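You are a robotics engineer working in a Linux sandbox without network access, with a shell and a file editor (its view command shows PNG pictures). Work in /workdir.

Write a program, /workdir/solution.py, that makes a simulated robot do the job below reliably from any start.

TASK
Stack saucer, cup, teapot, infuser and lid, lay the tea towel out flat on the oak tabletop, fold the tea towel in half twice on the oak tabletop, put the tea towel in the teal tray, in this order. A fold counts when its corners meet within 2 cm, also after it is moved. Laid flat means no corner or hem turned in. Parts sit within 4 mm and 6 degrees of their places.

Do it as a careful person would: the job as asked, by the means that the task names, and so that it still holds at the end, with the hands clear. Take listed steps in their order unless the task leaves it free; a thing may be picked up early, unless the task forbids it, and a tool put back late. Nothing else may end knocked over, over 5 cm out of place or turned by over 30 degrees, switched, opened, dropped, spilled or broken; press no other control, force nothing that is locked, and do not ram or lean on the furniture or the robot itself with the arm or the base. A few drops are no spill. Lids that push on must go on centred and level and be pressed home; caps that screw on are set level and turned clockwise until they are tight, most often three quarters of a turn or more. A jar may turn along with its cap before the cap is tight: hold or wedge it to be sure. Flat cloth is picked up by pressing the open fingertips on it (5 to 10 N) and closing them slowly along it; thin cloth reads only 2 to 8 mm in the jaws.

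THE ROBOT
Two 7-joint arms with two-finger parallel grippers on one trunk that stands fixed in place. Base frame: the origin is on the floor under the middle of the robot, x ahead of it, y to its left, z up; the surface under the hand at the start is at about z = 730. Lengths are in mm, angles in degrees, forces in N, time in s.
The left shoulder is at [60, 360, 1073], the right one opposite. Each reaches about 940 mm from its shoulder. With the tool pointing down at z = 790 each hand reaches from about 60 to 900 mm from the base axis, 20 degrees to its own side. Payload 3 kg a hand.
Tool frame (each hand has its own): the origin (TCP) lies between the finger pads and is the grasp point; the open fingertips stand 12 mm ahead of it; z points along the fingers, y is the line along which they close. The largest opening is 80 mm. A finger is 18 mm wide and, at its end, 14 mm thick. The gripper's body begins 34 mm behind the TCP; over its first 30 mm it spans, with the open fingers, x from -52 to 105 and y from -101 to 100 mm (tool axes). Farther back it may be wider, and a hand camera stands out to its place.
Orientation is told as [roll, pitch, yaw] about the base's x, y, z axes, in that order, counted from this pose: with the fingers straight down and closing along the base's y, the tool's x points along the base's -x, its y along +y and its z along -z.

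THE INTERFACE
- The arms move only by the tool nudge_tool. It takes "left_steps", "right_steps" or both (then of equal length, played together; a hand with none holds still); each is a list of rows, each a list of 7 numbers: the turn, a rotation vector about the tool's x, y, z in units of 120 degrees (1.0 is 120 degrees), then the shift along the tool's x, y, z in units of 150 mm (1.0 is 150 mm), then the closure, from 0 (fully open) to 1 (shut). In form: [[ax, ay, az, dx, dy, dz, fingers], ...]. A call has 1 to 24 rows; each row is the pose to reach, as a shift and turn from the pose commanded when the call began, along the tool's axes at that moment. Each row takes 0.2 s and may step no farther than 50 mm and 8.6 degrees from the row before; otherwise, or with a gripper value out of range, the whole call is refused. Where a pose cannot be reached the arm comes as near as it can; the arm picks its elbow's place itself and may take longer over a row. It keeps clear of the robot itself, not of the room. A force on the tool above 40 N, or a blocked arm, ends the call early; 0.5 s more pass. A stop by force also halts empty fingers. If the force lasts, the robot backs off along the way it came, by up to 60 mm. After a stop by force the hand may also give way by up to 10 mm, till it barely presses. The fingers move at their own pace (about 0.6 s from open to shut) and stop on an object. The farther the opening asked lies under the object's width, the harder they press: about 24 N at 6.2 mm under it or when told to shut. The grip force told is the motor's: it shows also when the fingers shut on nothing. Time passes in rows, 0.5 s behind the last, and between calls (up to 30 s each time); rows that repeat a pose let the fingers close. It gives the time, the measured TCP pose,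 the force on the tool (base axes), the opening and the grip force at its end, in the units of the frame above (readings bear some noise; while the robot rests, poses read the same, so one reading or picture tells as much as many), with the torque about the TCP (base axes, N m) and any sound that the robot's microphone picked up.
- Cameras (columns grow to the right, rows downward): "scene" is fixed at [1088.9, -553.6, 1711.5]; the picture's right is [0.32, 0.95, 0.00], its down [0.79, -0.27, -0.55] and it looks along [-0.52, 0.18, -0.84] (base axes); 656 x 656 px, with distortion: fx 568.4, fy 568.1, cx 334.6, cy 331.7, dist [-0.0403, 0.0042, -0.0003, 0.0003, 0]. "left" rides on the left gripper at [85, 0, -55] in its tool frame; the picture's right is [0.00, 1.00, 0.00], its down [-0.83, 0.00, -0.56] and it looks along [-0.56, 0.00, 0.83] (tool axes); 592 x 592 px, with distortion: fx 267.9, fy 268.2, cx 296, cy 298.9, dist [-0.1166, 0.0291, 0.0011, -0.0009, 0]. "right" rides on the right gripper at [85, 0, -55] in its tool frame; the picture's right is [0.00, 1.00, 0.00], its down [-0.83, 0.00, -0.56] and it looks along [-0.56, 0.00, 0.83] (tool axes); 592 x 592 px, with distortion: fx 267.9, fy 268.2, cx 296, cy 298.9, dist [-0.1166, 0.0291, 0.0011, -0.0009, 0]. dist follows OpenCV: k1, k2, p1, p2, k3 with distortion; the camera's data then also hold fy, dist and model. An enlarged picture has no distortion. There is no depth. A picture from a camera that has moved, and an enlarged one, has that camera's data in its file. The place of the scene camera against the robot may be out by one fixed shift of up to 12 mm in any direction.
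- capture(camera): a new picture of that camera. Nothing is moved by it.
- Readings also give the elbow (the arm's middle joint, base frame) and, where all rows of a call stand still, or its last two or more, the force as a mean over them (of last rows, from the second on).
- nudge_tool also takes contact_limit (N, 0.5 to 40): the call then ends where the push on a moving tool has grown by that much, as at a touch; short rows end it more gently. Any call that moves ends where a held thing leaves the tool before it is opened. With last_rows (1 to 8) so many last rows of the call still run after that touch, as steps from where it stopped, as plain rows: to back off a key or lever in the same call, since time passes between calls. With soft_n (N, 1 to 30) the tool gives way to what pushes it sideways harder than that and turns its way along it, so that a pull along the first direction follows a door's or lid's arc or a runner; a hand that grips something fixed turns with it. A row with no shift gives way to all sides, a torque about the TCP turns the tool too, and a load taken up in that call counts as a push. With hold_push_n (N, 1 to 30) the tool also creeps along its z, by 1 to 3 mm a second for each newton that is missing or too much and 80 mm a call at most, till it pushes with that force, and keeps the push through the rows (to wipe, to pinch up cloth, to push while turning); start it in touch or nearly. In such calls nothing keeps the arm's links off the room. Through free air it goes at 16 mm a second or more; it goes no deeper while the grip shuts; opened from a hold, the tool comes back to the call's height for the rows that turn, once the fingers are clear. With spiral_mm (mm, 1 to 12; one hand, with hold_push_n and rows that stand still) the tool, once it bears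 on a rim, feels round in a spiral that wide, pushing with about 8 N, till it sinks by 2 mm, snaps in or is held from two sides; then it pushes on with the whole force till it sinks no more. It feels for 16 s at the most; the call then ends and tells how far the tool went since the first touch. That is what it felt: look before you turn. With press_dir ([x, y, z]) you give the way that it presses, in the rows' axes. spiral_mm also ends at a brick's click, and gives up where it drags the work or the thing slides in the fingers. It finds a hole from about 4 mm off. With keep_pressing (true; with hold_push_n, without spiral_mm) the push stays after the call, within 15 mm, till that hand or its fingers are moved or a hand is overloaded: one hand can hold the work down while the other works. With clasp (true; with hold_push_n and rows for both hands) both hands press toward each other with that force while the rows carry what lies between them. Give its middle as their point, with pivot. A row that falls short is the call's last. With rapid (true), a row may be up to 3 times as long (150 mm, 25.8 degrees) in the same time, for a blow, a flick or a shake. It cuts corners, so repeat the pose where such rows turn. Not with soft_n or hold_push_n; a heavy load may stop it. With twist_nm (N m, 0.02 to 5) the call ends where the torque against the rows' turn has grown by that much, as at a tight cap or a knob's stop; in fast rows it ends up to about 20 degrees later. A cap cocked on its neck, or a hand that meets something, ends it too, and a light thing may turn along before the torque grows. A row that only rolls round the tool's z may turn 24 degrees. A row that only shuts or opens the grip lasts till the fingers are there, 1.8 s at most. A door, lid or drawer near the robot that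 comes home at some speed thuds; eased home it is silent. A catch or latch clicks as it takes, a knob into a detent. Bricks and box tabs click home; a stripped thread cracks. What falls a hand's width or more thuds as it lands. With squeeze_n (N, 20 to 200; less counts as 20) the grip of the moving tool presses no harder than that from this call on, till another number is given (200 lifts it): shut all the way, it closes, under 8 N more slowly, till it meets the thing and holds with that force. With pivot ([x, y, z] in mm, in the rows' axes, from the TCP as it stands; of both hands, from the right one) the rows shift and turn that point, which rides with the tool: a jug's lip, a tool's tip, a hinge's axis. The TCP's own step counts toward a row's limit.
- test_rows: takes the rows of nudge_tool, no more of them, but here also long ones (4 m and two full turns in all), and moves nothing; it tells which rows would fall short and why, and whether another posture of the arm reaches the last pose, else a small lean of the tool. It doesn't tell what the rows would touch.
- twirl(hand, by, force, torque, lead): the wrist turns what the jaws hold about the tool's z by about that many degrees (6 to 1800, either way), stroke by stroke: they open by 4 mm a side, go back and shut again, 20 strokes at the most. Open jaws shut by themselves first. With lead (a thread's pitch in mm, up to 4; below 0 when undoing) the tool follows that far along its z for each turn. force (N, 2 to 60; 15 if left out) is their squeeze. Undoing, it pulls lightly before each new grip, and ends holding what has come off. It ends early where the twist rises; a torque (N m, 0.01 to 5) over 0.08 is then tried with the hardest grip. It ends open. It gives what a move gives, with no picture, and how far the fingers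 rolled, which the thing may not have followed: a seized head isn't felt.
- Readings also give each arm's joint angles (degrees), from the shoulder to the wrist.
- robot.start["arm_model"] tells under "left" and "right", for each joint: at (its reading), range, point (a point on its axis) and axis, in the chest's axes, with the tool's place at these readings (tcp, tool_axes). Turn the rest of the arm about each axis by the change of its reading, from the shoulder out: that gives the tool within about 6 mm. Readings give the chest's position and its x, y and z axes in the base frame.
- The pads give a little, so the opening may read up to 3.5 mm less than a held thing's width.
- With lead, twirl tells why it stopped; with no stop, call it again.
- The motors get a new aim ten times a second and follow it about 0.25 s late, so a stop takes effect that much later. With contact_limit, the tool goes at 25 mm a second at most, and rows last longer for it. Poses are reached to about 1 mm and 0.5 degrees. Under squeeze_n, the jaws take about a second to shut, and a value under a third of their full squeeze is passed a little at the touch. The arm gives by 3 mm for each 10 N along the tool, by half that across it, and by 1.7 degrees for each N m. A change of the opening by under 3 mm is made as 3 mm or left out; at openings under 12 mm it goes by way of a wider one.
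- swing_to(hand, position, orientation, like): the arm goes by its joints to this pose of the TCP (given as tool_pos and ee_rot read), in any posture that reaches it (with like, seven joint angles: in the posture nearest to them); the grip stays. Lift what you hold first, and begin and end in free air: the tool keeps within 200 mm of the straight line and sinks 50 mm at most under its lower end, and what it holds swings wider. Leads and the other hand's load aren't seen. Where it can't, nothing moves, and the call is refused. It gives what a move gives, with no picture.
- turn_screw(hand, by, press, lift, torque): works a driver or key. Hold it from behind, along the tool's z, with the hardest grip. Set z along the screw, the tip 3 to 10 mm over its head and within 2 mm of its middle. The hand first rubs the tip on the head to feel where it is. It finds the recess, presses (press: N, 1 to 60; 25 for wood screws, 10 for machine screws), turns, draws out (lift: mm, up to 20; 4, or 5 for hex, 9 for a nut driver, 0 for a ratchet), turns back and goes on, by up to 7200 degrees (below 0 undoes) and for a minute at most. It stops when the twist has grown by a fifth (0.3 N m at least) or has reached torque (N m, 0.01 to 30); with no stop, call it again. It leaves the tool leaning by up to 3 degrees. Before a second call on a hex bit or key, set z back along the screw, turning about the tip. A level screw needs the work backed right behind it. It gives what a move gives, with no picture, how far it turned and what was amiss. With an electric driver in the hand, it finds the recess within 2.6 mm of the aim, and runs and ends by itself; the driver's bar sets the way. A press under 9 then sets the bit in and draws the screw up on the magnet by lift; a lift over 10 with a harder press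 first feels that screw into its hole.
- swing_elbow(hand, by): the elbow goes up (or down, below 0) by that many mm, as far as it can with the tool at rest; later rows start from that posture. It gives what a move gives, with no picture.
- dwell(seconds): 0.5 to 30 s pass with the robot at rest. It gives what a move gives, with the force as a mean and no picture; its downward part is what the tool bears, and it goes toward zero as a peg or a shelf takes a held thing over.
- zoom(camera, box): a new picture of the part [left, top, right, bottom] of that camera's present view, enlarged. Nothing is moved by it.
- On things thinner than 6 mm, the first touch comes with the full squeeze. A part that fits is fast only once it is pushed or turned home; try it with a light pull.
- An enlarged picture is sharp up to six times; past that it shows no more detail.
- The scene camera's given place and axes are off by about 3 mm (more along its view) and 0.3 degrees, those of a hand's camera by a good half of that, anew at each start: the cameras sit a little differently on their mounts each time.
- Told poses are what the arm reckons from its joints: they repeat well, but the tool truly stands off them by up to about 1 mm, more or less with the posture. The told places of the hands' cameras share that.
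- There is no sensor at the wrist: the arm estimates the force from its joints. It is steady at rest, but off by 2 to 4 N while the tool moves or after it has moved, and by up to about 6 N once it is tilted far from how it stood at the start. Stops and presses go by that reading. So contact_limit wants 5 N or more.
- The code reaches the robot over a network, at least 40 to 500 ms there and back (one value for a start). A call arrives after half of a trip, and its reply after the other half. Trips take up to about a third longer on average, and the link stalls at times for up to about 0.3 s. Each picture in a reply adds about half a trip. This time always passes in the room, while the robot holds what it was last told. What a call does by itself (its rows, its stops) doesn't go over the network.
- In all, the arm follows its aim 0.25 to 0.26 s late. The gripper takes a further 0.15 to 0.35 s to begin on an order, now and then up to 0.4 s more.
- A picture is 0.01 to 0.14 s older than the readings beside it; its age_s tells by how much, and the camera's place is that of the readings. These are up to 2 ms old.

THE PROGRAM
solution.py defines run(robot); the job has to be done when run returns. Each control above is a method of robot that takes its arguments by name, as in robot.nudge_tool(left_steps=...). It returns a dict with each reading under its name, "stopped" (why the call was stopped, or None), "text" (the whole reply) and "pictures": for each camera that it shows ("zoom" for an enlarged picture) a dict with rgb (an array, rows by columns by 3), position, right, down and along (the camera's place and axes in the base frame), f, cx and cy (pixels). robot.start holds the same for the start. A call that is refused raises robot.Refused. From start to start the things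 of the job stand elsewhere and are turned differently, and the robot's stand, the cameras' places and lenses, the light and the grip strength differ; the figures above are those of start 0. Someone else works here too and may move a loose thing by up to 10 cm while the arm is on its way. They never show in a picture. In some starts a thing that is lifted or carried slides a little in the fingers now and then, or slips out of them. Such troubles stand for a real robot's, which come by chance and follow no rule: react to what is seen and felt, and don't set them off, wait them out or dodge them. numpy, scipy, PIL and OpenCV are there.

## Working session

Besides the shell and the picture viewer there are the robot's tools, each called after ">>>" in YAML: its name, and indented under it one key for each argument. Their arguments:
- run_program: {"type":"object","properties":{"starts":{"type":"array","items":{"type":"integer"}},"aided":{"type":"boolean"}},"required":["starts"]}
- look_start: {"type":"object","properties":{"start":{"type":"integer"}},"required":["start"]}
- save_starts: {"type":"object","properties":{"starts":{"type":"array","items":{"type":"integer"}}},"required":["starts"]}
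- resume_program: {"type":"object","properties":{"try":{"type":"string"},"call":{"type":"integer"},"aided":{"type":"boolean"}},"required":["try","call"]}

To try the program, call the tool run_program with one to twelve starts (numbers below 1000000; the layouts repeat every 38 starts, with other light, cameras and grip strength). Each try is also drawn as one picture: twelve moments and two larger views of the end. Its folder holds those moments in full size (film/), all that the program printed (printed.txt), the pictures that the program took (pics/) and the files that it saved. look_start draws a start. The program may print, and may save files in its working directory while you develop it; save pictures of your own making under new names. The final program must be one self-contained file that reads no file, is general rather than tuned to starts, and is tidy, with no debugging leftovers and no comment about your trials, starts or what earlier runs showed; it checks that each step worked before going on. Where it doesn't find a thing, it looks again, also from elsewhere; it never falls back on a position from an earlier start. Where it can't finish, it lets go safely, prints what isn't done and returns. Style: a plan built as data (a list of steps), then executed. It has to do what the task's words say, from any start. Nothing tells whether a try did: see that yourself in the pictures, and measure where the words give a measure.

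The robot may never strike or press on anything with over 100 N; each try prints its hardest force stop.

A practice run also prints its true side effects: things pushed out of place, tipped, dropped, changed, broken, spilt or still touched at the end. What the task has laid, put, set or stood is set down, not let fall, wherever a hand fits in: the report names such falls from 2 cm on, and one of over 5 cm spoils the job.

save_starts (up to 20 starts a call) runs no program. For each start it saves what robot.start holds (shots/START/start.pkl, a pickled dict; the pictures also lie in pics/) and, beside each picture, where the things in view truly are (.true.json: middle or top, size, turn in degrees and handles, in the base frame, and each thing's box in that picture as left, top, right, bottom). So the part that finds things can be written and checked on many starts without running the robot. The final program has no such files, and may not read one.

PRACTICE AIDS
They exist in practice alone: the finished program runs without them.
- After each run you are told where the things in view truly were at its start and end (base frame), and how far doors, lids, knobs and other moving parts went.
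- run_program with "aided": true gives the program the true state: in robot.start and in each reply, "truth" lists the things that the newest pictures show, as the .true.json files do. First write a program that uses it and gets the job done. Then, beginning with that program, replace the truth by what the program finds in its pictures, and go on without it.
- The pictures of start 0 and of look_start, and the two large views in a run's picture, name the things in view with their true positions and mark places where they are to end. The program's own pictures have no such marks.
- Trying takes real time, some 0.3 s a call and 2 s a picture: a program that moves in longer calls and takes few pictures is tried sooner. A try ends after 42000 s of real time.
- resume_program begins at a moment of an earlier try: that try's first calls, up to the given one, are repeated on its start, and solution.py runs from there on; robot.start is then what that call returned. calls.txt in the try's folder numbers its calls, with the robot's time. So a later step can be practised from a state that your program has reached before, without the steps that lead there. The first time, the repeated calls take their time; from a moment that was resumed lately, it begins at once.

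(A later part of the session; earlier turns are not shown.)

```bash
cd /workdir; cat dev/job.py
```

```text
# ---------------------------------------------------------------- the workplace

RANKS = np.array([0, 1, 2, 3, 5, 7, 10, 15, 22, 32, 50, 80, 120, 200])
EASY_POSTURE = [-30.0, -42.0, -20.0, 148.0, -14.0, 70.0, 12.0]


class Failed(Exception):
    """A step did not come out as it should."""


class Stuck(Failed):
    """The arms find no way to go on from where they are."""


class Lost(Failed):
    """A thing is nowhere on the table, so trying again is of no use."""


class Job:
    """The robot together with what it has found out about the table."""

    def __init__(self, robot):
        self.rig = Rig(robot)
        self.table = self.tray = self.tea_tray = None
        self.placings, self.homes, self.under = {}, {}, {}
        self.towel = self.outline = self.crease = None
        self.cornered, self.rounds, self.respread, self.winding = set(), 0, 0, 0.0
        self.failures = []

    def holds(self, hand):
        return self.rig.gap[hand] < 13.0 and self.rig.width(hand) > 0.6

    def free_hands(self):
        return [hand for hand in HANDS if not self.holds(hand)]

    def posts(self, skip=()):
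        """What stands on the table, as upright cylinders: x, y, radius, top."""
        posts = [(0.0, 0.0, 0.0, 0.0)]
        for part, placing in self.placings.items():
            if part not in skip:
                posts.append((*placing.foot[:2], part.radius, placing.foot[2] + part.height))
                posts += [(*(placing.foot + bearing(placing.handle) * r)[:2], 8.0, placing.foot[2] + h + 6.0)
                          for r, h in part.limbs]
        for frame, half, height in ((self.tray, TRAY_HALF, TRAY_RIM), (self.tea_tray, TEA_TRAY_HALF, TEA_TRAY_RIM)):
            if frame:
                rim = frame.grid(*half, half[0] / 8)
                posts += [(*p[:2], 6.0, TABLE_Z + height) for p in (*rim[0], *rim[-1], *rim[:, 0], *rim[:, -1])]
        return np.array(posts)

    def clearance(self, p, axes, gap, posts):
        """How far the hand stays from the posts, from the table and from whatever lies beyond its far edge."""
        points = hand_points(p, axes, gap)
        beside = norm(points[:, None, :2] - posts[:, :2]) - posts[:, 2]
        room = min(np.maximum(beside, points[:, None, 2] - posts[:, 3]).min(),
                   points[-len(HAND_BODY):, 2].min() - TABLE_Z)
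        return min(room, TABLE_HALF[0] - self.table.local(points)[:, 0].max()) if self.table else room

    def pose_cost(self, hand, p, axes, gap, posts):
        """The arm's strain in a pose plus a cost for coming near anything, the other arm included if it is busy."""
        cost = strain(hand, p, axes)
        if cost < IMPOSSIBLE:
            room = self.clearance(p, axes, gap, posts)
            cost += 10.0 * lacking(room, 25.0) + (room < 4.0) * IMPOSSIBLE
            arm = posed_balls(other(hand), *self.rig.aim[other(hand)])
            balls = posed_balls(hand, p, axes)
            cost += crowding(balls, arm if self.holds(other(hand)) else arm[-1:]) + column_cost(balls)
        return cost

    def turn_cost(self, hand, p, axes):
        """A small cost for the turn of the wrist that the way to a pose takes."""
        here, now = self.rig.aim[hand]
        return abs(wrist_roll(hand, p, yaw_of(axes)) - wrist_roll(hand, here, yaw_of(now))) / 30.0

    def way(self, hand, p, axes, gap):
        """The poses of the lowest way to a pose that passes over everything."""
        here, now = self.rig.aim[hand]
        posts = self.posts()
        for floor in np.arange(TABLE_Z + 60.0, TABLE_Z + 330.0, 40.0):
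            start, goal = ((at_height(q, max(q[2], floor)), r) for q, r in ((here, now), (p, axes)))
            poses = self.rig.route(hand, start, goal, gap, 8)
            if all(self.clearance(q, r, OPEN, posts) > 25.0 for q, r, _ in poses):
                break
        return [start, *self.rig.route(hand, start, goal, gap), (p, axes)]

    def legs_to(self, goals):
        """The legs that take empty hands to poses, given as {hand: (position, axes, gap)}."""
        ways = {hand: self.way(hand, *goal) for hand, goal in goals.items()}
        return [dict(zip(ways, poses), rows=0) for poses in zip(*ways.values())] + [{hand: () for hand in goals}]

    def go(self, goals):
        if not self.rig.play(self.legs_to(goals), persist=2):
            raise Stuck("the way of the " + " and the ".join(goals) + " hand was barred")

    def go_to_best(self, options):
        """Takes a hand to the cheapest option (cost, hand, position, axes) that a dry run finds a way to."""
        options = sorted((option for option in options if option[0] < IMPOSSIBLE), key=lambda option: option[0])
        for rank in RANKS[RANKS < len(options)]:
            _, hand, p, axes = options[rank]
            self.park(other(hand))
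            if self.rig.can(self.legs_to({hand: (p, axes, OPEN)})):
                self.go({hand: (p, axes, OPEN)})
                return hand
        raise Failed("no hand gets to where it could look from")

    def park(self, *hands):
        """Takes those of these hands that are free out of the way, and brings an elbow back that has drifted."""
        goals = {}
        for hand in self.free_hands():
            self.rig.unflip(hand)
        for hand in hands:
            angle = 50.0 if hand == "left" else -50.0
            p = at_height(SHOULDER[hand] + bearing(angle) * 350.0, 1090.0)
            if not self.holds(hand) and norm(self.rig.aim[hand][0] - p) > 20.0:
                goals[hand] = (p, tool_axes(angle), OPEN)
        for _ in range(3):
            if not goals or self.rig.can(self.legs_to(goals)):
                break
            self.rig.raise_elbows(*HANDS)
            for hand in self.free_hands():
                self.back_away(hand)
        if goals:
            self.rig.play(self.legs_to(goals), persist=3)
        for hand, (p, axes, _) in goals.items():
            if norm(self.rig.aim[hand][0] - p) > 200.0:
                raise Stuck("the way of the %s hand was barred" % hand)
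            if norm(self.rig.aim[hand][0] - p) > 5.0 or self.rig.twisted(hand):
                self.rig.swing(hand, p, axes, EASY_POSTURE)

    def back_away(self, hand):
        """Moves a hand a little, the way that takes its arm farthest from the other one."""
        rig, posts, options = self.rig, self.posts(), []
        (p, axes), arm = rig.aim[hand], posed_balls(other(hand), *self.rig.aim[other(hand)])
        room = min(self.clearance(p, axes, rig.gap[hand], posts) - 1.0, 20.0)
        for angle, far, up in product(np.arange(0.0, 360.0, 30.0), (70.0, 130.0), (0.0, 60.0, 140.0)):
            q = p + bearing(angle) * far + UP * up
            pose = (q, axes if far < 100.0 else leant_for_reach(hand, q, yaw_of(axes)))
            rows = [row[hand] for row in rig.samples([{hand: pose}], 30.0, 15.0)]
            if all(self.clearance(*row, posts) > room for row in rows):
                options.append((strain(hand, *pose) - np.mean([arm_gap(posed_balls(hand, *row[:2]), arm) for row in rows]), pose))
        options.sort(key=lambda option: option[0])
        for rank in RANKS[RANKS < len(options)]:
            if rig.can([{hand: options[rank][1]}]):
                rig.move(hand, options[rank][1])
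                return

    def look(self, target, distance):
        """A picture of a point from above, by the hand that gets there best."""
        posts, options = self.posts(), []
        for hand, yaw, lean in product(self.free_hands(), np.arange(0.0, 360.0, 20.0), (-17.0, -8.0, 0.0, 10.0, 20.0, 30.0)):
            axes = tool_axes(yaw, lean)
            p = target - axes @ (unit((-0.3, 0.0, 1.0)) * distance + CAMERA_AT)
            cost = self.pose_cost(hand, p, axes, OPEN, posts) + self.turn_cost(hand, p, axes) + (lean + 17.0) / 2
            options.append((cost + norm(p - self.rig.aim[hand][0]) / 60.0, hand, p, axes))
        return self.capture(self.go_to_best(options))

    def hover(self, target, distance, hands=HANDS, last=None):
        """Takes a hand over a point, so that its wrist can turn half round there, to about the yaw last."""
        posts, options = self.posts(), []
        for hand, yaw, lean in product(hands, np.arange(0.0, 360.0, 15.0), (0.0, -12.0, 12.0, -24.0, 24.0)):
            pair = [tool_axes(yaw + half_turn, lean, azimuth(hand, target)) for half_turn in (180.0, 0.0)]
            p = target - pair[0][:, 2] * distance
            cost = sum(self.pose_cost(hand, p, axes, OPEN, posts) for axes in pair) + abs(lean)
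            cost += self.turn_cost(hand, p, pair[0]) + (0.0 if last is None else abs(wrap(yaw - last)) / 10.0)
            options.append((cost + norm(p - self.rig.aim[hand][0]) / 60.0, hand, p, pair[0]))
        return self.go_to_best(options)

    def turn_half_round(self, hand):
        """Two looks half a turn apart cancel how the camera sits on its mount."""
        p, axes = self.rig.aim[hand]
        roll = np.copysign(90.0, wrist_roll(hand, p, yaw_of(axes)))
        self.rig.move(hand, (p, axes @ turn(UP, roll)), (p, axes @ turn(UP, 2 * roll)), (), swing=20.0)

    def capture(self, camera):
        """A picture in white light; a camera's first one of the tabletop tells its colour cast."""
        view = self.rig.capture(camera)
        if self.table and camera not in self.rig.cast:
            cast = colour_cast(view, self.table)
            if cast is not None:
                self.rig.cast[camera] = cast
                view.tones -= cast
        return view


def see_tray(job):
    """Finds the teal tray again, since it may have been moved."""
    views = []
    for place in (job.tray.centre, job.table.at(-60.0, -220.0), job.table.at(60.0, -240.0)):
        views.append(job.look(place, 400.0))
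        tray = find_tray(views, job.table, tealness, TRAY_HALF, TRAY_RIM)
        if tray:
            note('tray seen', tray, job.tray)
            job.tray = tray
            return
    raise Failed("the teal tray was not found")


def survey(job):
    """Finds the table, the trays and the tea things."""
    rig = job.rig
    views = [rig.view(camera, picture) for camera, picture in rig.robot.start["pictures"].items()]
    job.table = job.table or find_table(views)
    if job.table is None:
        job.park(*HANDS)
        views += [rig.capture("scene")] + [job.look(np.array([520.0, y, TABLE_Z]), 420.0) for y in (-250.0, 250.0)]
        job.table = find_table(views)
    if job.table is None:
        raise Failed("the table was not found")
    views = [job.look(job.table.at(-60.0, v), 400.0) for v in (-220.0, 240.0)]
    job.table = find_table(views + [rig.view("scene", rig.robot.start["pictures"]["scene"])]) or job.table
    for u, v in ((40.0, 280.0), (-60.0, 0.0), (-150.0, 300.0), (60.0, -240.0)):
        views.append(job.look(job.table.at(u, v), 370.0))
        job.tray = find_tray(views, job.table, tealness, TRAY_HALF, TRAY_RIM)
        job.tea_tray = find_tray(views, job.table, brownness, TEA_TRAY_HALF, TEA_TRAY_RIM)
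        job.placings = search_parts(views, PARTS, job.table)
        if job.tray and job.tea_tray and len(job.placings) == len(PARTS):
            break
    else:
        raise Failed("a tray or one of the tea things was not found")
    for part in (CUP, TEAPOT):
        job.placings[part].handle = handle_heading(views, part, job.placings[part])
    job.capture("scene")
    job.towel = job.table.at(-60.0, 0.0)
```

>>> run_program:
  starts: [570,571,572,573,574,575,577,578,579,582,596,602]
  aided: true

```text
start 570: the program ran to its end; ended at 1580 s after 817 calls; force stops 18, the hardest at 91 N; side effects: none; picture: runs/069_start570/film.png
truly, at the start (base frame, mm): blue-rimmed saucer middle [385.0, -170.0, 741.0], turned -90.0 degrees; wide teacup middle [520.0, -170.0, 759.0], turned 90.0 degrees; little teapot middle [608.0, -93.0, 770.0], turned -90.0 degrees; tea infuser middle [455.0, -47.0, 758.0], turned -90.0 degrees; teapot lid middle [368.0, -47.0, 748.0], turned -90.0 degrees; tea towel middle [549.0, -422.0, 750.0], its own corners [[488.0, -400.0, 737.0], [448.0, -464.0, 731.0], [528.0, -448.0, 758.0], [670.0, -305.0, 731.0]], 26% lying open; oak tabletop top [561.0, -400.0, 730.0], turned -90.0 degrees; basket top [493.0, -701.0, 734.0], turned -92.0 degrees; wooden tea tray middle [490.0, -122.0, 737.0], turned -90.0 degrees; pepper mill middle [950.0, 110.0, 960.0], turned 0.0 degrees; teal tray middle [493.0, -701.0, 747.0], turned -92.0 degrees; coffee mill middle [990.0, -130.0, 982.0], turned 0.0 degrees; coffee mill drawer middle [990.0, -157.0, 944.0], slid to -0.0 (shut 0.0, open 70.0)
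truly, at the end (base frame, mm): blue-rimmed saucer middle [385.0, -170.0, 741.0], turned -90.0 degrees; wide teacup middle [371.0, -172.0, 764.0], turned -179.0 degrees; little teapot middle [386.0, -172.0, 817.0], turned -179.0 degrees; tea infuser middle [387.0, -173.0, 837.0], turned -137.0 degrees; teapot lid middle [388.0, -173.0, 869.0], turned -90.0 degrees; tea towel middle [474.0, -455.0, 732.0], its own corners [[267.0, -333.0, 731.0], [290.0, -600.0, 734.0], [682.0, -578.0, 731.0], [638.0, -325.0, 750.0]], 97% lying open; oak tabletop top [561.0, -400.0, 730.0], turned -90.0 degrees; basket top [493.0, -701.0, 734.0], turned -92.0 degrees; teal tray middle [493.0, -701.0, 747.0], turned -92.0 degrees
truly, parts that move: coffee mill drawer slides from 0 (shut) to 70 (open) mm: -0 at the start, -0 to -0 on the way, -0 at the end; coffee mill crank turns from 0 (shut) to 360 (open) degrees: -0 at the start, -0 to -0 on the way, -0 at the end
Not done: lay the tea towel out flat
Not done: fold the tea towel in half
Not done: fold the tea towel in half again
Not done: put the tea towel in the teal tray

start 571: the program ran to its end; ended at 1444 s after 846 calls; force stops 6, the hardest at 60 N; side effects: none; picture: runs/069_start571/film.png
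truly, at the start (base frame, mm): blue-rimmed saucer middle [531.0, 170.0, 741.0], turned -88.0 degrees; wide teacup middle [666.0, 174.0, 759.0], turned 92.0 degrees; little teapot middle [751.0, 252.0, 770.0], turned -88.0 degrees; tea infuser middle [597.0, 295.0, 758.0], turned -88.0 degrees; teapot lid middle [510.0, 292.0, 748.0], turned -88.0 degrees; tea towel middle [680.0, -69.0, 749.0], its own corners [[616.0, -49.0, 731.0], [600.0, -128.0, 740.0], [612.0, -91.0, 790.0], [764.0, 44.0, 731.0]], 27% lying open; oak tabletop top [711.0, -50.0, 730.0], turned -90.0 degrees; basket top [642.0, -354.0, 734.0], turned -92.0 degrees; wooden tea tray middle [634.0, 221.0, 737.0], turned -88.0 degrees; teal tray middle [642.0, -354.0, 747.0], turned -92.0 degrees
truly, at the end (base frame, mm): blue-rimmed saucer middle [531.0, 170.0, 741.0], turned -88.0 degrees; wide teacup middle [518.0, 169.0, 764.0], turned 179.0 degrees; little teapot middle [533.0, 170.0, 817.0], turned 179.0 degrees; tea infuser middle [531.0, 169.0, 837.0], turned -89.0 degrees; teapot lid middle [532.0, 169.0, 869.0], turned -88.0 degrees; tea towel middle [557.0, -116.0, 733.0], its own corners [[643.0, -245.0, 732.0], [645.0, 17.0, 733.0], [674.0, -9.0, 731.0], [643.0, -248.0, 742.0]], 49% lying open; oak tabletop top [711.0, -50.0, 730.0], turned -90.0 degrees; basket top [642.0, -354.0, 734.0], turned -92.0 degrees
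truly, parts that move: coffee mill drawer slides from 0 (shut) to 70 (open) mm: -0 at the start, -0 to -0 on the way, -0 at the end
Not done: lay the tea towel out flat
Not done: fold the tea towel in half
Not done: fold the tea towel in half again
Not done: put the tea towel in the teal tray

start 572: the program ran to its end; ended at 1451 s after 700 calls; force stops 0; side effects: none; picture: runs/069_start572/film.png
truly, at the start (base frame, mm): blue-rimmed saucer middle [357.0, 117.0, 741.0], turned -45.0 degrees; wide teacup middle [453.0, 212.0, 759.0], turned 135.0 degrees; little teapot middle [461.0, 328.0, 770.0], turned -45.0 degrees; tea infuser middle [320.0, 253.0, 758.0], turned -45.0 degrees; teapot lid middle [258.0, 192.0, 748.0], turned -45.0 degrees; tea towel middle [583.0, 57.0, 748.0], its own corners [[528.0, 14.0, 734.0], [580.0, -61.0, 749.0], [606.0, 34.0, 790.0], [547.0, 201.0, 731.0]], 24% lying open; oak tabletop top [644.0, 78.0, 730.0], turned -45.0 degrees; basket top [783.0, -198.0, 734.0], turned -43.0 degrees; teal tray middle [783.0, -198.0, 747.0], turned -43.0 degrees; wooden tea tray middle [397.0, 225.0, 737.0], turned -45.0 degrees; coffee mill drawer middle [776.0, 554.0, 944.0], slid to -0.0 (shut 0.0, open 70.0); coffee mill middle [757.0, 573.0, 982.0], turned 45.0 degrees
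truly, at the end (base frame, mm): blue-rimmed saucer middle [358.0, 117.0, 741.0], turned -45.0 degrees; wide teacup middle [348.0, 107.0, 764.0], turned -137.0 degrees; little teapot middle [359.0, 117.0, 817.0], turned -135.0 degrees; tea infuser middle [357.0, 117.0, 837.0], turned -46.0 degrees; teapot lid middle [356.0, 117.0, 869.0], turned -45.0 degrees; tea towel middle [631.0, 18.0, 745.0], its own corners [[677.0, 113.0, 732.0], [699.0, 43.0, 740.0], [550.0, -22.0, 758.0], [715.0, 8.0, 731.0]], 24% lying open; oak tabletop top [644.0, 78.0, 730.0], turned -45.0 degrees; basket top [783.0, -198.0, 734.0], turned -43.0 degrees
truly, parts that move: coffee mill drawer slides from 0 (shut) to 70 (open) mm: -0 at the start, -0 to -0 on the way, -0 at the end; coffee mill crank turns from 0 (shut) to 360 (open) degrees: -0 at the start, -0 to -0 on the way, -0 at the end
Not done: lay the tea towel out flat
Not done: fold the tea towel in half
Not done: fold the tea towel in half again
Not done: put the tea towel in the teal tray

start 573: the program ran to its end; ended at 1419 s after 884 calls; force stops 3, the hardest at 71 N; side effects: none; picture: runs/069_start573/film.png
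truly, at the start (base frame, mm): blue-rimmed saucer middle [435.0, 180.0, 741.0], turned -90.0 degrees; wide teacup middle [570.0, 180.0, 759.0], turned 90.0 degrees; little teapot middle [658.0, 256.0, 770.0], turned -90.0 degrees; tea infuser middle [505.0, 303.0, 758.0], turned -90.0 degrees; teapot lid middle [418.0, 303.0, 748.0], turned -90.0 degrees; tea towel middle [617.0, -49.0, 748.0], its own corners [[552.0, -31.0, 731.0], [529.0, -118.0, 742.0], [539.0, -50.0, 770.0], [708.0, 47.0, 731.0]], 29% lying open; oak tabletop top [611.0, -50.0, 730.0], turned -90.0 degrees; basket top [537.0, -345.0, 734.0], turned -93.0 degrees; wooden tea tray middle [540.0, 228.0, 737.0], turned -90.0 degrees; teal tray middle [537.0, -345.0, 747.0], turned -93.0 degrees
truly, at the end (base frame, mm): blue-rimmed saucer middle [435.0, 180.0, 741.0], turned -90.0 degrees; wide teacup middle [422.0, 181.0, 764.0], turned 179.0 degrees; little teapot middle [436.0, 182.0, 817.0], turned 178.0 degrees; tea infuser middle [436.0, 180.0, 837.0], turned -91.0 degrees; teapot lid middle [435.0, 180.0, 869.0], turned -90.0 degrees; tea towel middle [534.0, -72.0, 732.0], its own corners [[444.0, -213.0, 731.0], [441.0, 64.0, 731.0], [435.0, 61.0, 732.0], [443.0, -205.0, 739.0]], 51% lying open; oak tabletop top [611.0, -50.0, 730.0], turned -90.0 degrees; basket top [537.0, -345.0, 734.0], turned -93.0 degrees
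truly, parts that move: coffee mill drawer slides from 0 (shut) to 70 (open) mm: -0 at the start, -0 to -0 on the way, -0 at the end
Not done: lay the tea towel out flat
Not done: fold the tea towel in half
Not done: fold the tea towel in half again
Not done: put the tea towel in the teal tray

start 574: the program ran to its end; ended at 1397 s after 792 calls; force stops 2, the hardest at 46 N; side effects: none; picture: runs/069_start574/film.png
truly, at the start (base frame, mm): blue-rimmed saucer middle [435.0, -170.0, 741.0], turned -90.0 degrees; wide teacup middle [570.0, -170.0, 759.0], turned 90.0 degrees; little teapot middle [658.0, -93.0, 770.0], turned -90.0 degrees; tea infuser middle [505.0, -47.0, 758.0], turned -90.0 degrees; teapot lid middle [418.0, -47.0, 748.0], turned -90.0 degrees; tea towel middle [592.0, -403.0, 752.0], its own corners [[519.0, -380.0, 735.0], [491.0, -449.0, 731.0], [581.0, -465.0, 762.0], [677.0, -289.0, 731.0]], 21% lying open; oak tabletop top [611.0, -400.0, 730.0], turned -90.0 degrees; basket top [490.0, -695.0, 734.0], turned -95.0 degrees; wooden tea tray middle [540.0, -122.0, 737.0], turned -90.0 degrees; teal tray middle [490.0, -695.0, 747.0], turned -95.0 degrees
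truly, at the end (base frame, mm): blue-rimmed saucer middle [435.0, -170.0, 741.0], turned -90.0 degrees; wide teacup middle [450.0, -173.0, 764.0], turned -6.0 degrees; little teapot middle [437.0, -172.0, 817.0], turned 172.0 degrees; tea infuser middle [436.0, -172.0, 837.0], turned -135.0 degrees; teapot lid middle [436.0, -171.0, 869.0], turned -45.0 degrees; tea towel middle [518.0, -379.0, 745.0], its own corners [[627.0, -338.0, 735.0], [562.0, -433.0, 731.0], [463.0, -389.0, 731.0], [431.0, -316.0, 752.0]], 28% lying open; oak tabletop top [611.0, -400.0, 730.0], turned -90.0 degrees; basket top [490.0, -695.0, 734.0], turned -95.0 degrees; teal tray middle [490.0, -695.0, 747.0], turned -95.0 degrees
truly, parts that move: coffee mill drawer slides from 0 (shut) to 70 (open) mm: -0 at the start, -0 to -0 on the way, -0 at the end; coffee mill crank turns from 0 (shut) to 360 (open) degrees: -0 at the start, -0 to -0 on the way, -0 at the end
Not done: lay the tea towel out flat
Not done: fold the tea towel in half
Not done: fold the tea towel in half again
Not done: put the tea towel in the teal tray

start 575: the program ran to its end; ended at 1475 s after 806 calls; force stops 3, the hardest at 61 N; side effects: none; picture: runs/069_start575/film.png
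truly, at the start (base frame, mm): blue-rimmed saucer middle [435.0, -170.0, 741.0], turned -90.0 degrees; wide teacup middle [570.0, -170.0, 759.0], turned 90.0 degrees; little teapot middle [658.0, -93.0, 770.0], turned -90.0 degrees; tea infuser middle [505.0, -47.0, 758.0], turned -90.0 degrees; teapot lid middle [418.0, -47.0, 748.0], turned -90.0 degrees; tea towel middle [579.0, -414.0, 753.0], its own corners [[542.0, -364.0, 732.0], [471.0, -417.0, 731.0], [526.0, -453.0, 768.0], [708.0, -379.0, 749.0]], 22% lying open; oak tabletop top [611.0, -400.0, 730.0], turned -90.0 degrees; basket top [543.0, -700.0, 734.0], turned -89.0 degrees; wooden tea tray middle [540.0, -122.0, 737.0], turned -90.0 degrees; teal tray middle [543.0, -700.0, 747.0], turned -89.0 degrees
truly, at the end (base frame, mm): blue-rimmed saucer middle [435.0, -170.0, 741.0], turned -90.0 degrees; wide teacup middle [420.0, -171.0, 764.0], turned 180.0 degrees; little teapot middle [434.0, -171.0, 817.0], turned 178.0 degrees; tea infuser middle [434.0, -171.0, 837.0], turned -134.0 degrees; teapot lid middle [433.0, -171.0, 869.0], turned -90.0 degrees; tea towel middle [434.0, -452.0, 732.0], its own corners [[530.0, -598.0, 731.0], [531.0, -321.0, 735.0], [512.0, -303.0, 731.0], [527.0, -576.0, 746.0]], 52% lying open; oak tabletop top [611.0, -400.0, 730.0], turned -90.0 degrees; basket top [543.0, -700.0, 734.0], turned -89.0 degrees; teal tray middle [543.0, -700.0, 747.0], turned -89.0 degrees
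truly, parts that move: coffee mill drawer slides from 0 (shut) to 70 (open) mm: -0 at the start, -0 to -0 on the way, -0 at the end; coffee mill crank turns from 0 (shut) to 360 (open) degrees: -0 at the start, -0 to -0 on the way, -0 at the end
Not done: lay the tea towel out flat
Not done: fold the tea towel in half
Not done: fold the tea towel in half again
Not done: put the tea towel in the teal tray

start 577: the program ran to its end; ended at 1546 s after 812 calls; force stops 0; side effects: none; picture: runs/069_start577/film.png
truly, at the start (base frame, mm): blue-rimmed saucer middle [485.0, 230.0, 741.0], turned -90.0 degrees; wide teacup middle [620.0, 230.0, 759.0], turned 90.0 degrees; little teapot middle [708.0, 306.0, 770.0], turned -90.0 degrees; tea infuser middle [555.0, 353.0, 758.0], turned -90.0 degrees; teapot lid middle [468.0, 353.0, 748.0], turned -90.0 degrees; tea towel middle [563.0, -14.0, 751.0], its own corners [[523.0, -12.0, 731.0], [498.0, -100.0, 731.0], [528.0, -78.0, 798.0], [597.0, 124.0, 731.0]], 25% lying open; oak tabletop top [661.0, 0.0, 730.0], turned -90.0 degrees; basket top [622.0, -304.0, 734.0], turned -93.0 degrees; teal tray middle [622.0, -304.0, 747.0], turned -93.0 degrees; wooden tea tray middle [590.0, 278.0, 737.0], turned -90.0 degrees
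truly, at the end (base frame, mm): blue-rimmed saucer middle [485.0, 230.0, 741.0], turned -90.0 degrees; wide teacup middle [500.0, 231.0, 764.0], turned 0.0 degrees; little teapot middle [486.0, 230.0, 817.0], turned -180.0 degrees; tea infuser middle [485.0, 230.0, 837.0], turned -89.0 degrees; teapot lid middle [485.0, 230.0, 869.0], turned -90.0 degrees; tea towel middle [620.0, -300.0, 739.0], its own corners [[694.0, -247.0, 748.0], [719.0, -253.0, 735.0], [703.0, -226.0, 751.0], [702.0, -226.0, 762.0]], 28% lying open; oak tabletop top [661.0, 0.0, 730.0], turned -90.0 degrees; basket top [621.0, -309.0, 734.0], turned -93.0 degrees
truly, parts that move: coffee mill drawer slides from 0 (shut) to 70 (open) mm: -0 at the start, -0 to -0 on the way, -0 at the end
Not done: lay the tea towel out flat
Not done: fold the tea towel in half
Not done: fold the tea towel in half again
Not done: put the tea towel in the teal tray

start 578: the program ran to its end; ended at 1494 s after 982 calls; force stops 14, the hardest at 91 N; side effects: none; picture: runs/069_start578/film.png
truly, at the start (base frame, mm): blue-rimmed saucer middle [381.0, -177.0, 741.0], turned -89.0 degrees; wide teacup middle [516.0, -175.0, 759.0], turned 91.0 degrees; little teapot middle [602.0, -97.0, 770.0], turned -89.0 degrees; tea infuser middle [449.0, -53.0, 758.0], turned -89.0 degrees; teapot lid middle [362.0, -54.0, 748.0], turned -89.0 degrees; tea towel middle [504.0, -381.0, 749.0], its own corners [[431.0, -366.0, 731.0], [418.0, -447.0, 739.0], [505.0, -446.0, 765.0], [608.0, -248.0, 731.0]], 26% lying open; oak tabletop top [561.0, -400.0, 730.0], turned -90.0 degrees; basket top [475.0, -712.0, 734.0], turned -90.0 degrees; wooden tea tray middle [485.0, -127.0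, 737.0], turned -89.0 degrees
truly, at the end (base frame, mm): blue-rimmed saucer middle [381.0, -177.0, 741.0], turned -89.0 degrees; wide teacup middle [366.0, -177.0, 764.0], turned -178.0 degrees; little teapot middle [380.0, -176.0, 817.0], turned 1.0 degrees; tea infuser middle [379.0, -177.0, 837.0], turned -135.0 degrees; teapot lid middle [378.0, -177.0, 869.0], turned -89.0 degrees; tea towel middle [481.0, -456.0, 732.0], its own corners [[684.0, -588.0, 736.0], [611.0, -359.0, 731.0], [279.0, -325.0, 731.0], [287.0, -595.0, 731.0]], 98% lying open; oak tabletop top [561.0, -400.0, 730.0], turned -90.0 degrees; basket top [475.0, -712.0, 734.0], turned -90.0 degrees; teal tray middle [475.0, -712.0, 747.0], turned -90.0 degrees
truly, parts that move: coffee mill drawer slides from 0 (shut) to 70 (open) mm: -0 at the start, -0 to -0 on the way, -0 at the end; pepper mill crank turns from 0 (shut) to 360 (open) degrees: 0 at the start, 0 to 0 on the way, 0 at the end; coffee mill crank turns from 0 (shut) to 360 (open) degrees: -0 at the start, -0 to -0 on the way, -0 at the end
Not done: lay the tea towel out flat
Not done: fold the tea towel in half
Not done: fold the tea towel in half again
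Not done: put the tea towel in the teal tray

start 579: the program ran to its end; ended at 1712 s after 954 calls; force stops 0; side effects: none; picture: runs/069_start579/film.png
truly, at the start (base frame, mm): blue-rimmed saucer middle [392.0, 81.0, 741.0], turned -45.0 degrees; wide teacup middle [488.0, 177.0, 759.0], turned 135.0 degrees; little teapot middle [496.0, 293.0, 770.0], turned -45.0 degrees; tea infuser middle [355.0, 218.0, 758.0], turned -45.0 degrees; teapot lid middle [293.0, 156.0, 748.0], turned -45.0 degrees; tea towel middle [660.0, 25.0, 748.0], its own corners [[592.0, -4.0, 736.0], [619.0, -82.0, 735.0], [700.0, -25.0, 761.0], [654.0, 120.0, 731.0]], 24% lying open; oak tabletop top [680.0, 43.0, 730.0], turned -45.0 degrees; basket top [825.0, -234.0, 734.0], turned -44.0 degrees; wooden tea tray middle [433.0, 190.0, 737.0], turned -45.0 degrees; teal tray middle [825.0, -234.0, 747.0], turned -44.0 degrees; coffee mill drawer middle [811.0, 518.0, 944.0], slid to -0.0 (shut 0.0, open 70.0); coffee mill middle [792.0, 537.0, 982.0], turned 45.0 degrees
truly, at the end (base frame, mm): blue-rimmed saucer middle [392.0, 81.0, 741.0], turned -45.0 degrees; wide teacup middle [382.0, 71.0, 764.0], turned -133.0 degrees; little teapot middle [392.0, 82.0, 817.0], turned -131.0 degrees; tea infuser middle [394.0, 81.0, 837.0], turned -45.0 degrees; teapot lid middle [394.0, 80.0, 869.0], turned -45.0 degrees; tea towel middle [641.0, 26.0, 746.0], its own corners [[721.0, 18.0, 732.0], [654.0, 81.0, 731.0], [585.0, -52.0, 731.0], [590.0, -100.0, 733.0]], 26% lying open; oak tabletop top [680.0, 43.0, 730.0], turned -45.0 degrees; basket top [825.0, -234.0, 734.0], turned -44.0 degrees
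truly, parts that move: coffee mill drawer slides from 0 (shut) to 70 (open) mm: -0 at the start, -0 to -0 on the way, -0 at the end
Not done: lay the tea towel out flat
Not done: fold the tea towel in half
Not done: fold the tea towel in half again
Not done: put the tea towel in the teal tray

start 582: the program ran to its end; ended at 1359 s after 821 calls; force stops 0; side effects: none; picture: runs/069_start582/film.png
truly, at the start (base frame, mm): blue-rimmed saucer middle [392.0, 152.0, 741.0], turned -45.0 degrees; wide teacup middle [488.0, 248.0, 759.0], turned 135.0 degrees; little teapot middle [496.0, 364.0, 770.0], turned -45.0 degrees; tea infuser middle [355.0, 288.0, 758.0], turned -45.0 degrees; teapot lid middle [293.0, 227.0, 748.0], turned -45.0 degrees; tea towel middle [610.0, 62.0, 748.0], its own corners [[541.0, 33.0, 731.0], [546.0, -38.0, 731.0], [641.0, -14.0, 759.0], [624.0, 179.0, 752.0]], 24% lying open; oak tabletop top [680.0, 114.0, 730.0], turned -45.0 degrees; basket top [817.0, -166.0, 734.0], turned -47.0 degrees; wooden tea tray middle [433.0, 260.0, 737.0], turned -45.0 degrees; teal tray middle [817.0, -166.0, 747.0], turned -47.0 degrees
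truly, at the end (base frame, mm): blue-rimmed saucer middle [393.0, 152.0, 741.0], turned -45.0 degrees; wide teacup middle [383.0, 142.0, 764.0], turned -137.0 degrees; little teapot middle [394.0, 153.0, 817.0], turned -137.0 degrees; tea infuser middle [394.0, 153.0, 837.0], turned -50.0 degrees; teapot lid middle [393.0, 153.0, 869.0], turned -44.0 degrees; tea towel middle [681.0, 33.0, 744.0], its own corners [[709.0, 74.0, 750.0], [593.0, 23.0, 756.0], [675.0, 158.0, 732.0], [727.0, 51.0, 731.0]], 23% lying open; oak tabletop top [680.0, 114.0, 730.0], turned -45.0 degrees; basket top [817.0, -166.0, 734.0], turned -47.0 degrees; pepper mill middle [594.0, 750.0, 960.0], turned 45.0 degrees
truly, parts that move: coffee mill drawer slides from 0 (shut) to 70 (open) mm: -0 at the start, -0 to -0 on the way, -0 at the end; coffee mill crank turns from 0 (shut) to 360 (open) degrees: -0 at the start, -0 to -0 on the way, -0 at the end
Not done: lay the tea towel out flat
Not done: fold the tea towel in half
Not done: fold the tea towel in half again
Not done: put the tea towel in the teal tray

start 596: the program ran to its end; ended at 1438 s after 900 calls; force stops 6, the hardest at 65 N; side effects: none; picture: runs/069_start596/film.png
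truly, at the start (base frame, mm): blue-rimmed saucer middle [332.0, 182.0, 741.0], turned -91.0 degrees; wide teacup middle [467.0, 179.0, 759.0], turned 89.0 degrees; little teapot middle [556.0, 253.0, 770.0], turned -91.0 degrees; tea infuser middle [405.0, 304.0, 758.0], turned -91.0 degrees; teapot lid middle [318.0, 306.0, 748.0], turned -91.0 degrees; tea towel middle [415.0, -70.0, 750.0], its own corners [[339.0, -57.0, 732.0], [306.0, -119.0, 733.0], [409.0, -115.0, 754.0], [488.0, 39.0, 731.0]], 23% lying open; oak tabletop top [511.0, -50.0, 730.0], turned -90.0 degrees; basket top [436.0, -351.0, 734.0], turned -90.0 degrees; wooden tea tray middle [438.0, 228.0, 737.0], turned -91.0 degrees; pepper mill middle [900.0, 460.0, 960.0], turned 0.0 degrees; coffee mill middle [940.0, 220.0, 982.0], turned 0.0 degrees; coffee mill drawer middle [940.0, 193.0, 944.0], slid to -0.0 (shut 0.0, open 70.0); teal tray middle [436.0, -351.0, 747.0], turned -90.0 degrees; coffee mill crank middle [998.0, 220.0, 1088.0], turned to -0.0 degrees (shut 0.0, open 360.0)
truly, at the end (base frame, mm): blue-rimmed saucer middle [332.0, 182.0, 741.0], turned -91.0 degrees; wide teacup middle [317.0, 183.0, 764.0], turned -178.0 degrees; little teapot middle [330.0, 182.0, 817.0], turned 2.0 degrees; tea infuser middle [332.0, 183.0, 837.0], turned -136.0 degrees; teapot lid middle [332.0, 183.0, 869.0], turned -136.0 degrees; tea towel middle [446.0, -358.0, 739.0], its own corners [[357.0, -292.0, 735.0], [364.0, -277.0, 740.0], [364.0, -277.0, 738.0], [363.0, -284.0, 736.0]], 26% lying open; oak tabletop top [511.0, -50.0, 730.0], turned -90.0 degrees; basket top [436.0, -351.0, 734.0], turned -90.0 degrees
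truly, parts that move: coffee mill drawer slides from 0 (shut) to 70 (open) mm: -0 at the start, -0 to -0 on the way, -0 at the end; coffee mill crank turns from 0 (shut) to 360 (open) degrees: -0 at the start, -0 to -0 on the way, -0 at the end
Not done: lay the tea towel out flat
Not done: fold the tea towel in half
Not done: fold the tea towel in half again
Not done: put the tea towel in the teal tray

start 602: the program ran to its end; ended at 1189 s after 587 calls; force stops 0; side effects: none; picture: runs/069_start602/film.png
truly, at the start (base frame, mm): blue-rimmed saucer middle [324.0, -133.0, 741.0], turned -86.0 degrees; wide teacup middle [459.0, -124.0, 759.0], turned 94.0 degrees; little teapot middle [544.0, 5.0, 771.0], turned 4.0 degrees; tea infuser middle [385.0, -6.0, 758.0], turned -86.0 degrees; teapot lid middle [299.0, -12.0, 748.0], turned -86.0 degrees; tea towel middle [474.0, -356.0, 747.0], its own corners [[418.0, -342.0, 735.0], [388.0, -444.0, 738.0], [404.0, -369.0, 766.0], [535.0, -228.0, 731.0]], 30% lying open; oak tabletop top [511.0, -350.0, 730.0], turned -90.0 degrees; basket top [416.0, -652.0, 734.0], turned -86.0 degrees; wooden tea tray middle [426.0, -78.0, 737.0], turned -86.0 degrees; teal tray middle [416.0, -652.0, 747.0], turned -86.0 degrees
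truly, at the end (base frame, mm): blue-rimmed saucer middle [325.0, -133.0, 741.0], turned -86.0 degrees; wide teacup middle [312.0, -131.0, 764.0], turned 179.0 degrees; little teapot middle [327.0, -131.0, 817.0], turned 176.0 degrees; tea infuser middle [327.0, -130.0, 837.0], turned -132.0 degrees; teapot lid middle [327.0, -129.0, 869.0], turned -86.0 degrees; tea towel middle [452.0, -408.0, 744.0], its own corners [[492.0, -317.0, 731.0], [508.0, -449.0, 731.0], [429.0, -339.0, 737.0], [311.0, -370.0, 733.0]], 30% lying open; oak tabletop top [511.0, -350.0, 730.0], turned -90.0 degrees; basket top [416.0, -652.0, 734.0], turned -86.0 degrees; teal tray middle [416.0, -652.0, 747.0], turned -86.0 degrees
truly, parts that move: coffee mill drawer slides from 0 (shut) to 70 (open) mm: -0 at the start, -0 to -0 on the way, -0 at the end
Not done: lay the tea towel out flat
Not done: fold the tea towel in half
Not done: fold the tea towel in half again
Not done: put the tea towel in the teal tray
```

```bash
cd /workdir; cat /tmp/fl.sh; bash /tmp/fl.sh 069 | cut -c1-170
```

```text
#!/bin/bash
# fl.sh RUNNO : failures and finishes per start
for d in /workdir/runs/$1_start*; do echo "== ${d##*start}"; awk '/^#/{n=substr($1,2)+0} /FAILED|> DONE|Traceback|Error|CLOSE|passed its limit/{print n, $0}' $d/log.txt | sed -E 's/   > (FAILED )?//; s/lay the tea towel out flat/FLAT/; s/fold the tea towel in half/FOLD/; s/put the tea towel in the teal tray/TRAY/; s/#[0-9]+ nudge_tool (.).*limit at ([0-9]+) N.*/SPIKE \1 \2/; s/the towel/tw/; s/\.[0-9]+$//' | cut -c1-80 | paste -sd'|' ; done
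== 570
213 FLAT a corner or hem of tw is turned in 378|218 SPIKE L 61|219 SPIKE L 56|220 SPIKE L 65|223 FLAT tw was not gripped by both hands 399|308 FLAT a corner or hem of tw 
== 571
301 SPIKE L 42|319 SPIKE L 48|381 DONE 665|406 FLAT the lower end of the hanging towel was not found 708|468 FLAT the hanging towel was not seen 803|477 FLAT the hanging 
== 572
220 FLAT tw did not open on the table 436|239 FLAT the hanging corner was not gripped 473|298 FLAT a corner or hem of tw is turned in 588|333 FLAT a corner or hem of tw i
== 573
85 put the infuser in the teapot the infuser was not gripped 119|224 FLAT tw slipped out of the fingers 346|255 FLAT tw's next corner did not show 398|256 FLAT no place w
== 574
65 stand the teapot on the cup the teapot did not go into the cup 99|87 stand the teapot on the cup the teapot slipped out of the fingers 132|175 put the lid on the infus
== 575
218 FLAT tw did not open on the table 394|335 FOLD tw's edges do not meet 604|441 FLAT a corner or hem of tw is turned in 802|446 SPIKE L 61|447 SPIKE L 53|448 SPIKE L 52
== 577
85 put the infuser in the teapot the infuser was not gripped 149|203 FLAT tw's next corner did not show 357|365 TRAY tw does not lie inside the tray 677|432 FLAT a corner
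== 578
60 stand the teapot on the cup the teapot slipped out of the fingers 80|253 FLAT tw did not open on the table 390|304 FLAT tw slipped out of the fingers 479|365 FLAT the 
== 579
306 DONE 536|406 FOLD no way was found to lay the fold down 717|433 FLAT the way of the left and the right hand was barred 752|516 FLAT a corner or hem of tw is turned in
== 582
33 stand the cup on the saucer the cup slipped out of the fingers 47|141 put the lid on the infuser the lid slipped out of the fingers 214|258 FLAT tw did not open on the
== 596
227 FLAT tw did not open on the table 367|284 FLAT tw's next corner was not gripped 463|357 FLAT tw's next corner was not gripped 560|433 FLAT a corner or hem of tw is tu
== 602
216 FLAT tw did not open on the table 437|253 FLAT tw's next corner did not show 505|253 FLAT no place was found to hang tw 505|253 FLAT no place was found to hang tw 505
```

```bash
cd /workdir; bash /tmp/fl.sh 069 | sed -E 's/a corner or hem of tw is turned in/turned-in/g; s/tw did not open on the table/not-open/g; s/[0-9]+ SPIKE ([LR]) ([0-9]+)/S\1\2/g'
```

```text
== 570
213 FLAT turned-in 378|SL61|SL56|SL65|223 FLAT tw was not gripped by both hands 399|308 FLAT turned-in 577|SL87|SL57|SL79|318 FLAT tw was not gripped by both hands 597|431 FLAT turned-in 818|SL66|SL69|SL59|441 FLAT tw was not gripped by both hands 841|540 FLAT turned-in 1039|SL91|SL68|SL53|550 FLAT tw was not gripped by both hands 1060|666 FLAT turned-in 1281|SL55|SL55|SL66|676 FLAT tw was not gripped by both hands 1300|779 FLAT turned-in 1504|SL62|SL57|SL61|789 FLAT tw was not gripped by both hands 1526|805 FLAT the hanging towel was not seen 1552
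== 571
SL42|SL48|381 DONE 665|406 FLAT the lower end of the hanging towel was not found 708|468 FLAT the hanging towel was not seen 803|477 FLAT the hanging towel was not seen 813|493 FLAT the lower end of the hanging towel was not found 830|534 FLAT the lower end of the hanging towel was not found 903|636 FLAT tw did not hang open 1055|SL49|SL60|SL47|SL40|844 FOLD again tw's middle line was not gripped 1438
== 572
220 FLAT not-open 436|239 FLAT the hanging corner was not gripped 473|298 FLAT turned-in 588|333 FLAT turned-in 667|340 FLAT tw was not gripped 682|380 FLAT turned-in 767|452 FLAT turned-in 928|486 FLAT turned-in 999|566 FLAT turned-in 1178|590 FLAT no way was found to spread tw 1204|615 FLAT the hanging corner was not gripped 1266|686 FLAT not-open 1418
== 573
85 put the infuser in the teapot the infuser was not gripped 119|224 FLAT tw slipped out of the fingers 346|255 FLAT tw's next corner did not show 398|256 FLAT no place was found to hang tw 401|256 FLAT no place was found to hang tw 401|420 DONE 662|SL52|SL50|703 DONE 1108|SL71|877 FOLD again the way of the left and the right hand was barred 1405
== 574
65 stand the teapot on the cup the teapot did not go into the cup 99|87 stand the teapot on the cup the teapot slipped out of the fingers 132|175 put the lid on the infuser the lid does not sit on the infuser 269|292 FLAT turned-in 467|301 FLAT tw was not gripped by both hands 489|340 FLAT the hanging corner was not gripped 549|397 FLAT turned-in 646|462 FLAT turned-in 770|471 FLAT tw was not gripped by both hands 791|559 FLAT not-open 967|SL46|561 FLAT the hands did not get through with tw 970|SL44|563 FLAT the hands did not get through with tw 972|664 FLAT turned-in 1140|750 FLAT not-open 1318|780 FLAT tw's next corner did not show 1366
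== 575
218 FLAT not-open 394|335 FOLD tw's edges do not meet 604|441 FLAT turned-in 802|SL61|SL53|SL52|451 FLAT tw was not gripped by both hands 822|550 FLAT turned-in 1006|559 FLAT tw was not gripped by both hands 1029|644 FLAT turned-in 1180|666 FLAT no place was found to hang tw 1208|676 FLAT no place was found to hang tw 1208|804 FOLD tw's edges do not meet 1471
== 577
85 put the infuser in the teapot the infuser was not gripped 149|203 FLAT tw's next corner did not show 357|365 TRAY tw does not lie inside the tray 677|432 FLAT turned-in 820|465 FLAT turned-in 887|599 DONE 1135|606 FLAT tw was not gripped 1151|800 TRAY tw does not lie inside the tray 1518|807 FLAT tw was not gripped 1533
== 578
60 stand the teapot on the cup the teapot slipped out of the fingers 80|253 FLAT not-open 390|304 FLAT tw slipped out of the fingers 479|365 FLAT the hands did not get through with tw 571|397 FLAT no place was found to hang tw 583|477 FLAT no way was found to spread tw 678|SL54|SL51|SL73|SL60|SL71|SL60|SL63|SL53|SL69|SL63|SL73|SL47|SL66|SL91|729 FOLD again tw's middle line was not gripped 1042|801 FLAT turned-in 1166|810 FLAT tw was not gripped by both hands 1186|844 FLAT tw's next corner did not show 1248|870 FLAT tw's next corner did not show 1290|870 FLAT no place was found to hang tw 1290|979 FLAT turned-in 1486
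== 579
306 DONE 536|406 FOLD no way was found to lay the fold down 717|433 FLAT the way of the left and the right hand was barred 752|516 FLAT turned-in 914|659 FOLD again tw's middle line was not gripped 1172|865 FOLD again tw's edges do not meet 1567|941 FLAT no way was found to spread tw 1680
== 582
33 stand the cup on the saucer the cup slipped out of the fingers 47|141 put the lid on the infuser the lid slipped out of the fingers 214|258 FLAT not-open 421|262 FLAT tw slipped out of the fingers 426|295 FLAT tw's next corner did not show 480|296 FLAT no place was found to hang tw 482|493 FOLD again tw's edges do not meet 813|547 FLAT tw's next corner did not show 905|562 FLAT the hanging corner was not gripped 929|708 DONE 1168|742 FLAT tw's next corner did not show 1224|808 FLAT the hands did not have a short edge of tw 1335
== 596
227 FLAT not-open 367|284 FLAT tw's next corner was not gripped 463|357 FLAT tw's next corner was not gripped 560|433 FLAT turned-in 688|SL50|SL47|SL57|SL59|584 DONE 953|700 FLAT tw's next corner was not gripped 1092|717 FLAT the hanging corner was not gripped 1119|742 FLAT tw's next corner did not show 1157|SL65|SL52|897 DONE 1430
== 602
216 FLAT not-open 437|253 FLAT tw's next corner did not show 505|253 FLAT no place was found to hang tw 505|253 FLAT no place was found to hang tw 505|330 FLAT tw's next corner did not show 660|330 FLAT no place was found to hang tw 660|330 FLAT no place was found to hang tw 660|392 FLAT the hanging corner was not gripped 796|418 FLAT tw's next corner did not show 845|419 FLAT no place was found to hang tw 847|420 FLAT no place was found to hang tw 849|500 FLAT tw's next corner did not show 1011|501 FLAT no place was found to hang tw 1014|501 FLAT no place was found to hang tw 1014|576 FLAT tw's next corner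 did not show 1159|576 FLAT no place was found to hang tw 1159
```

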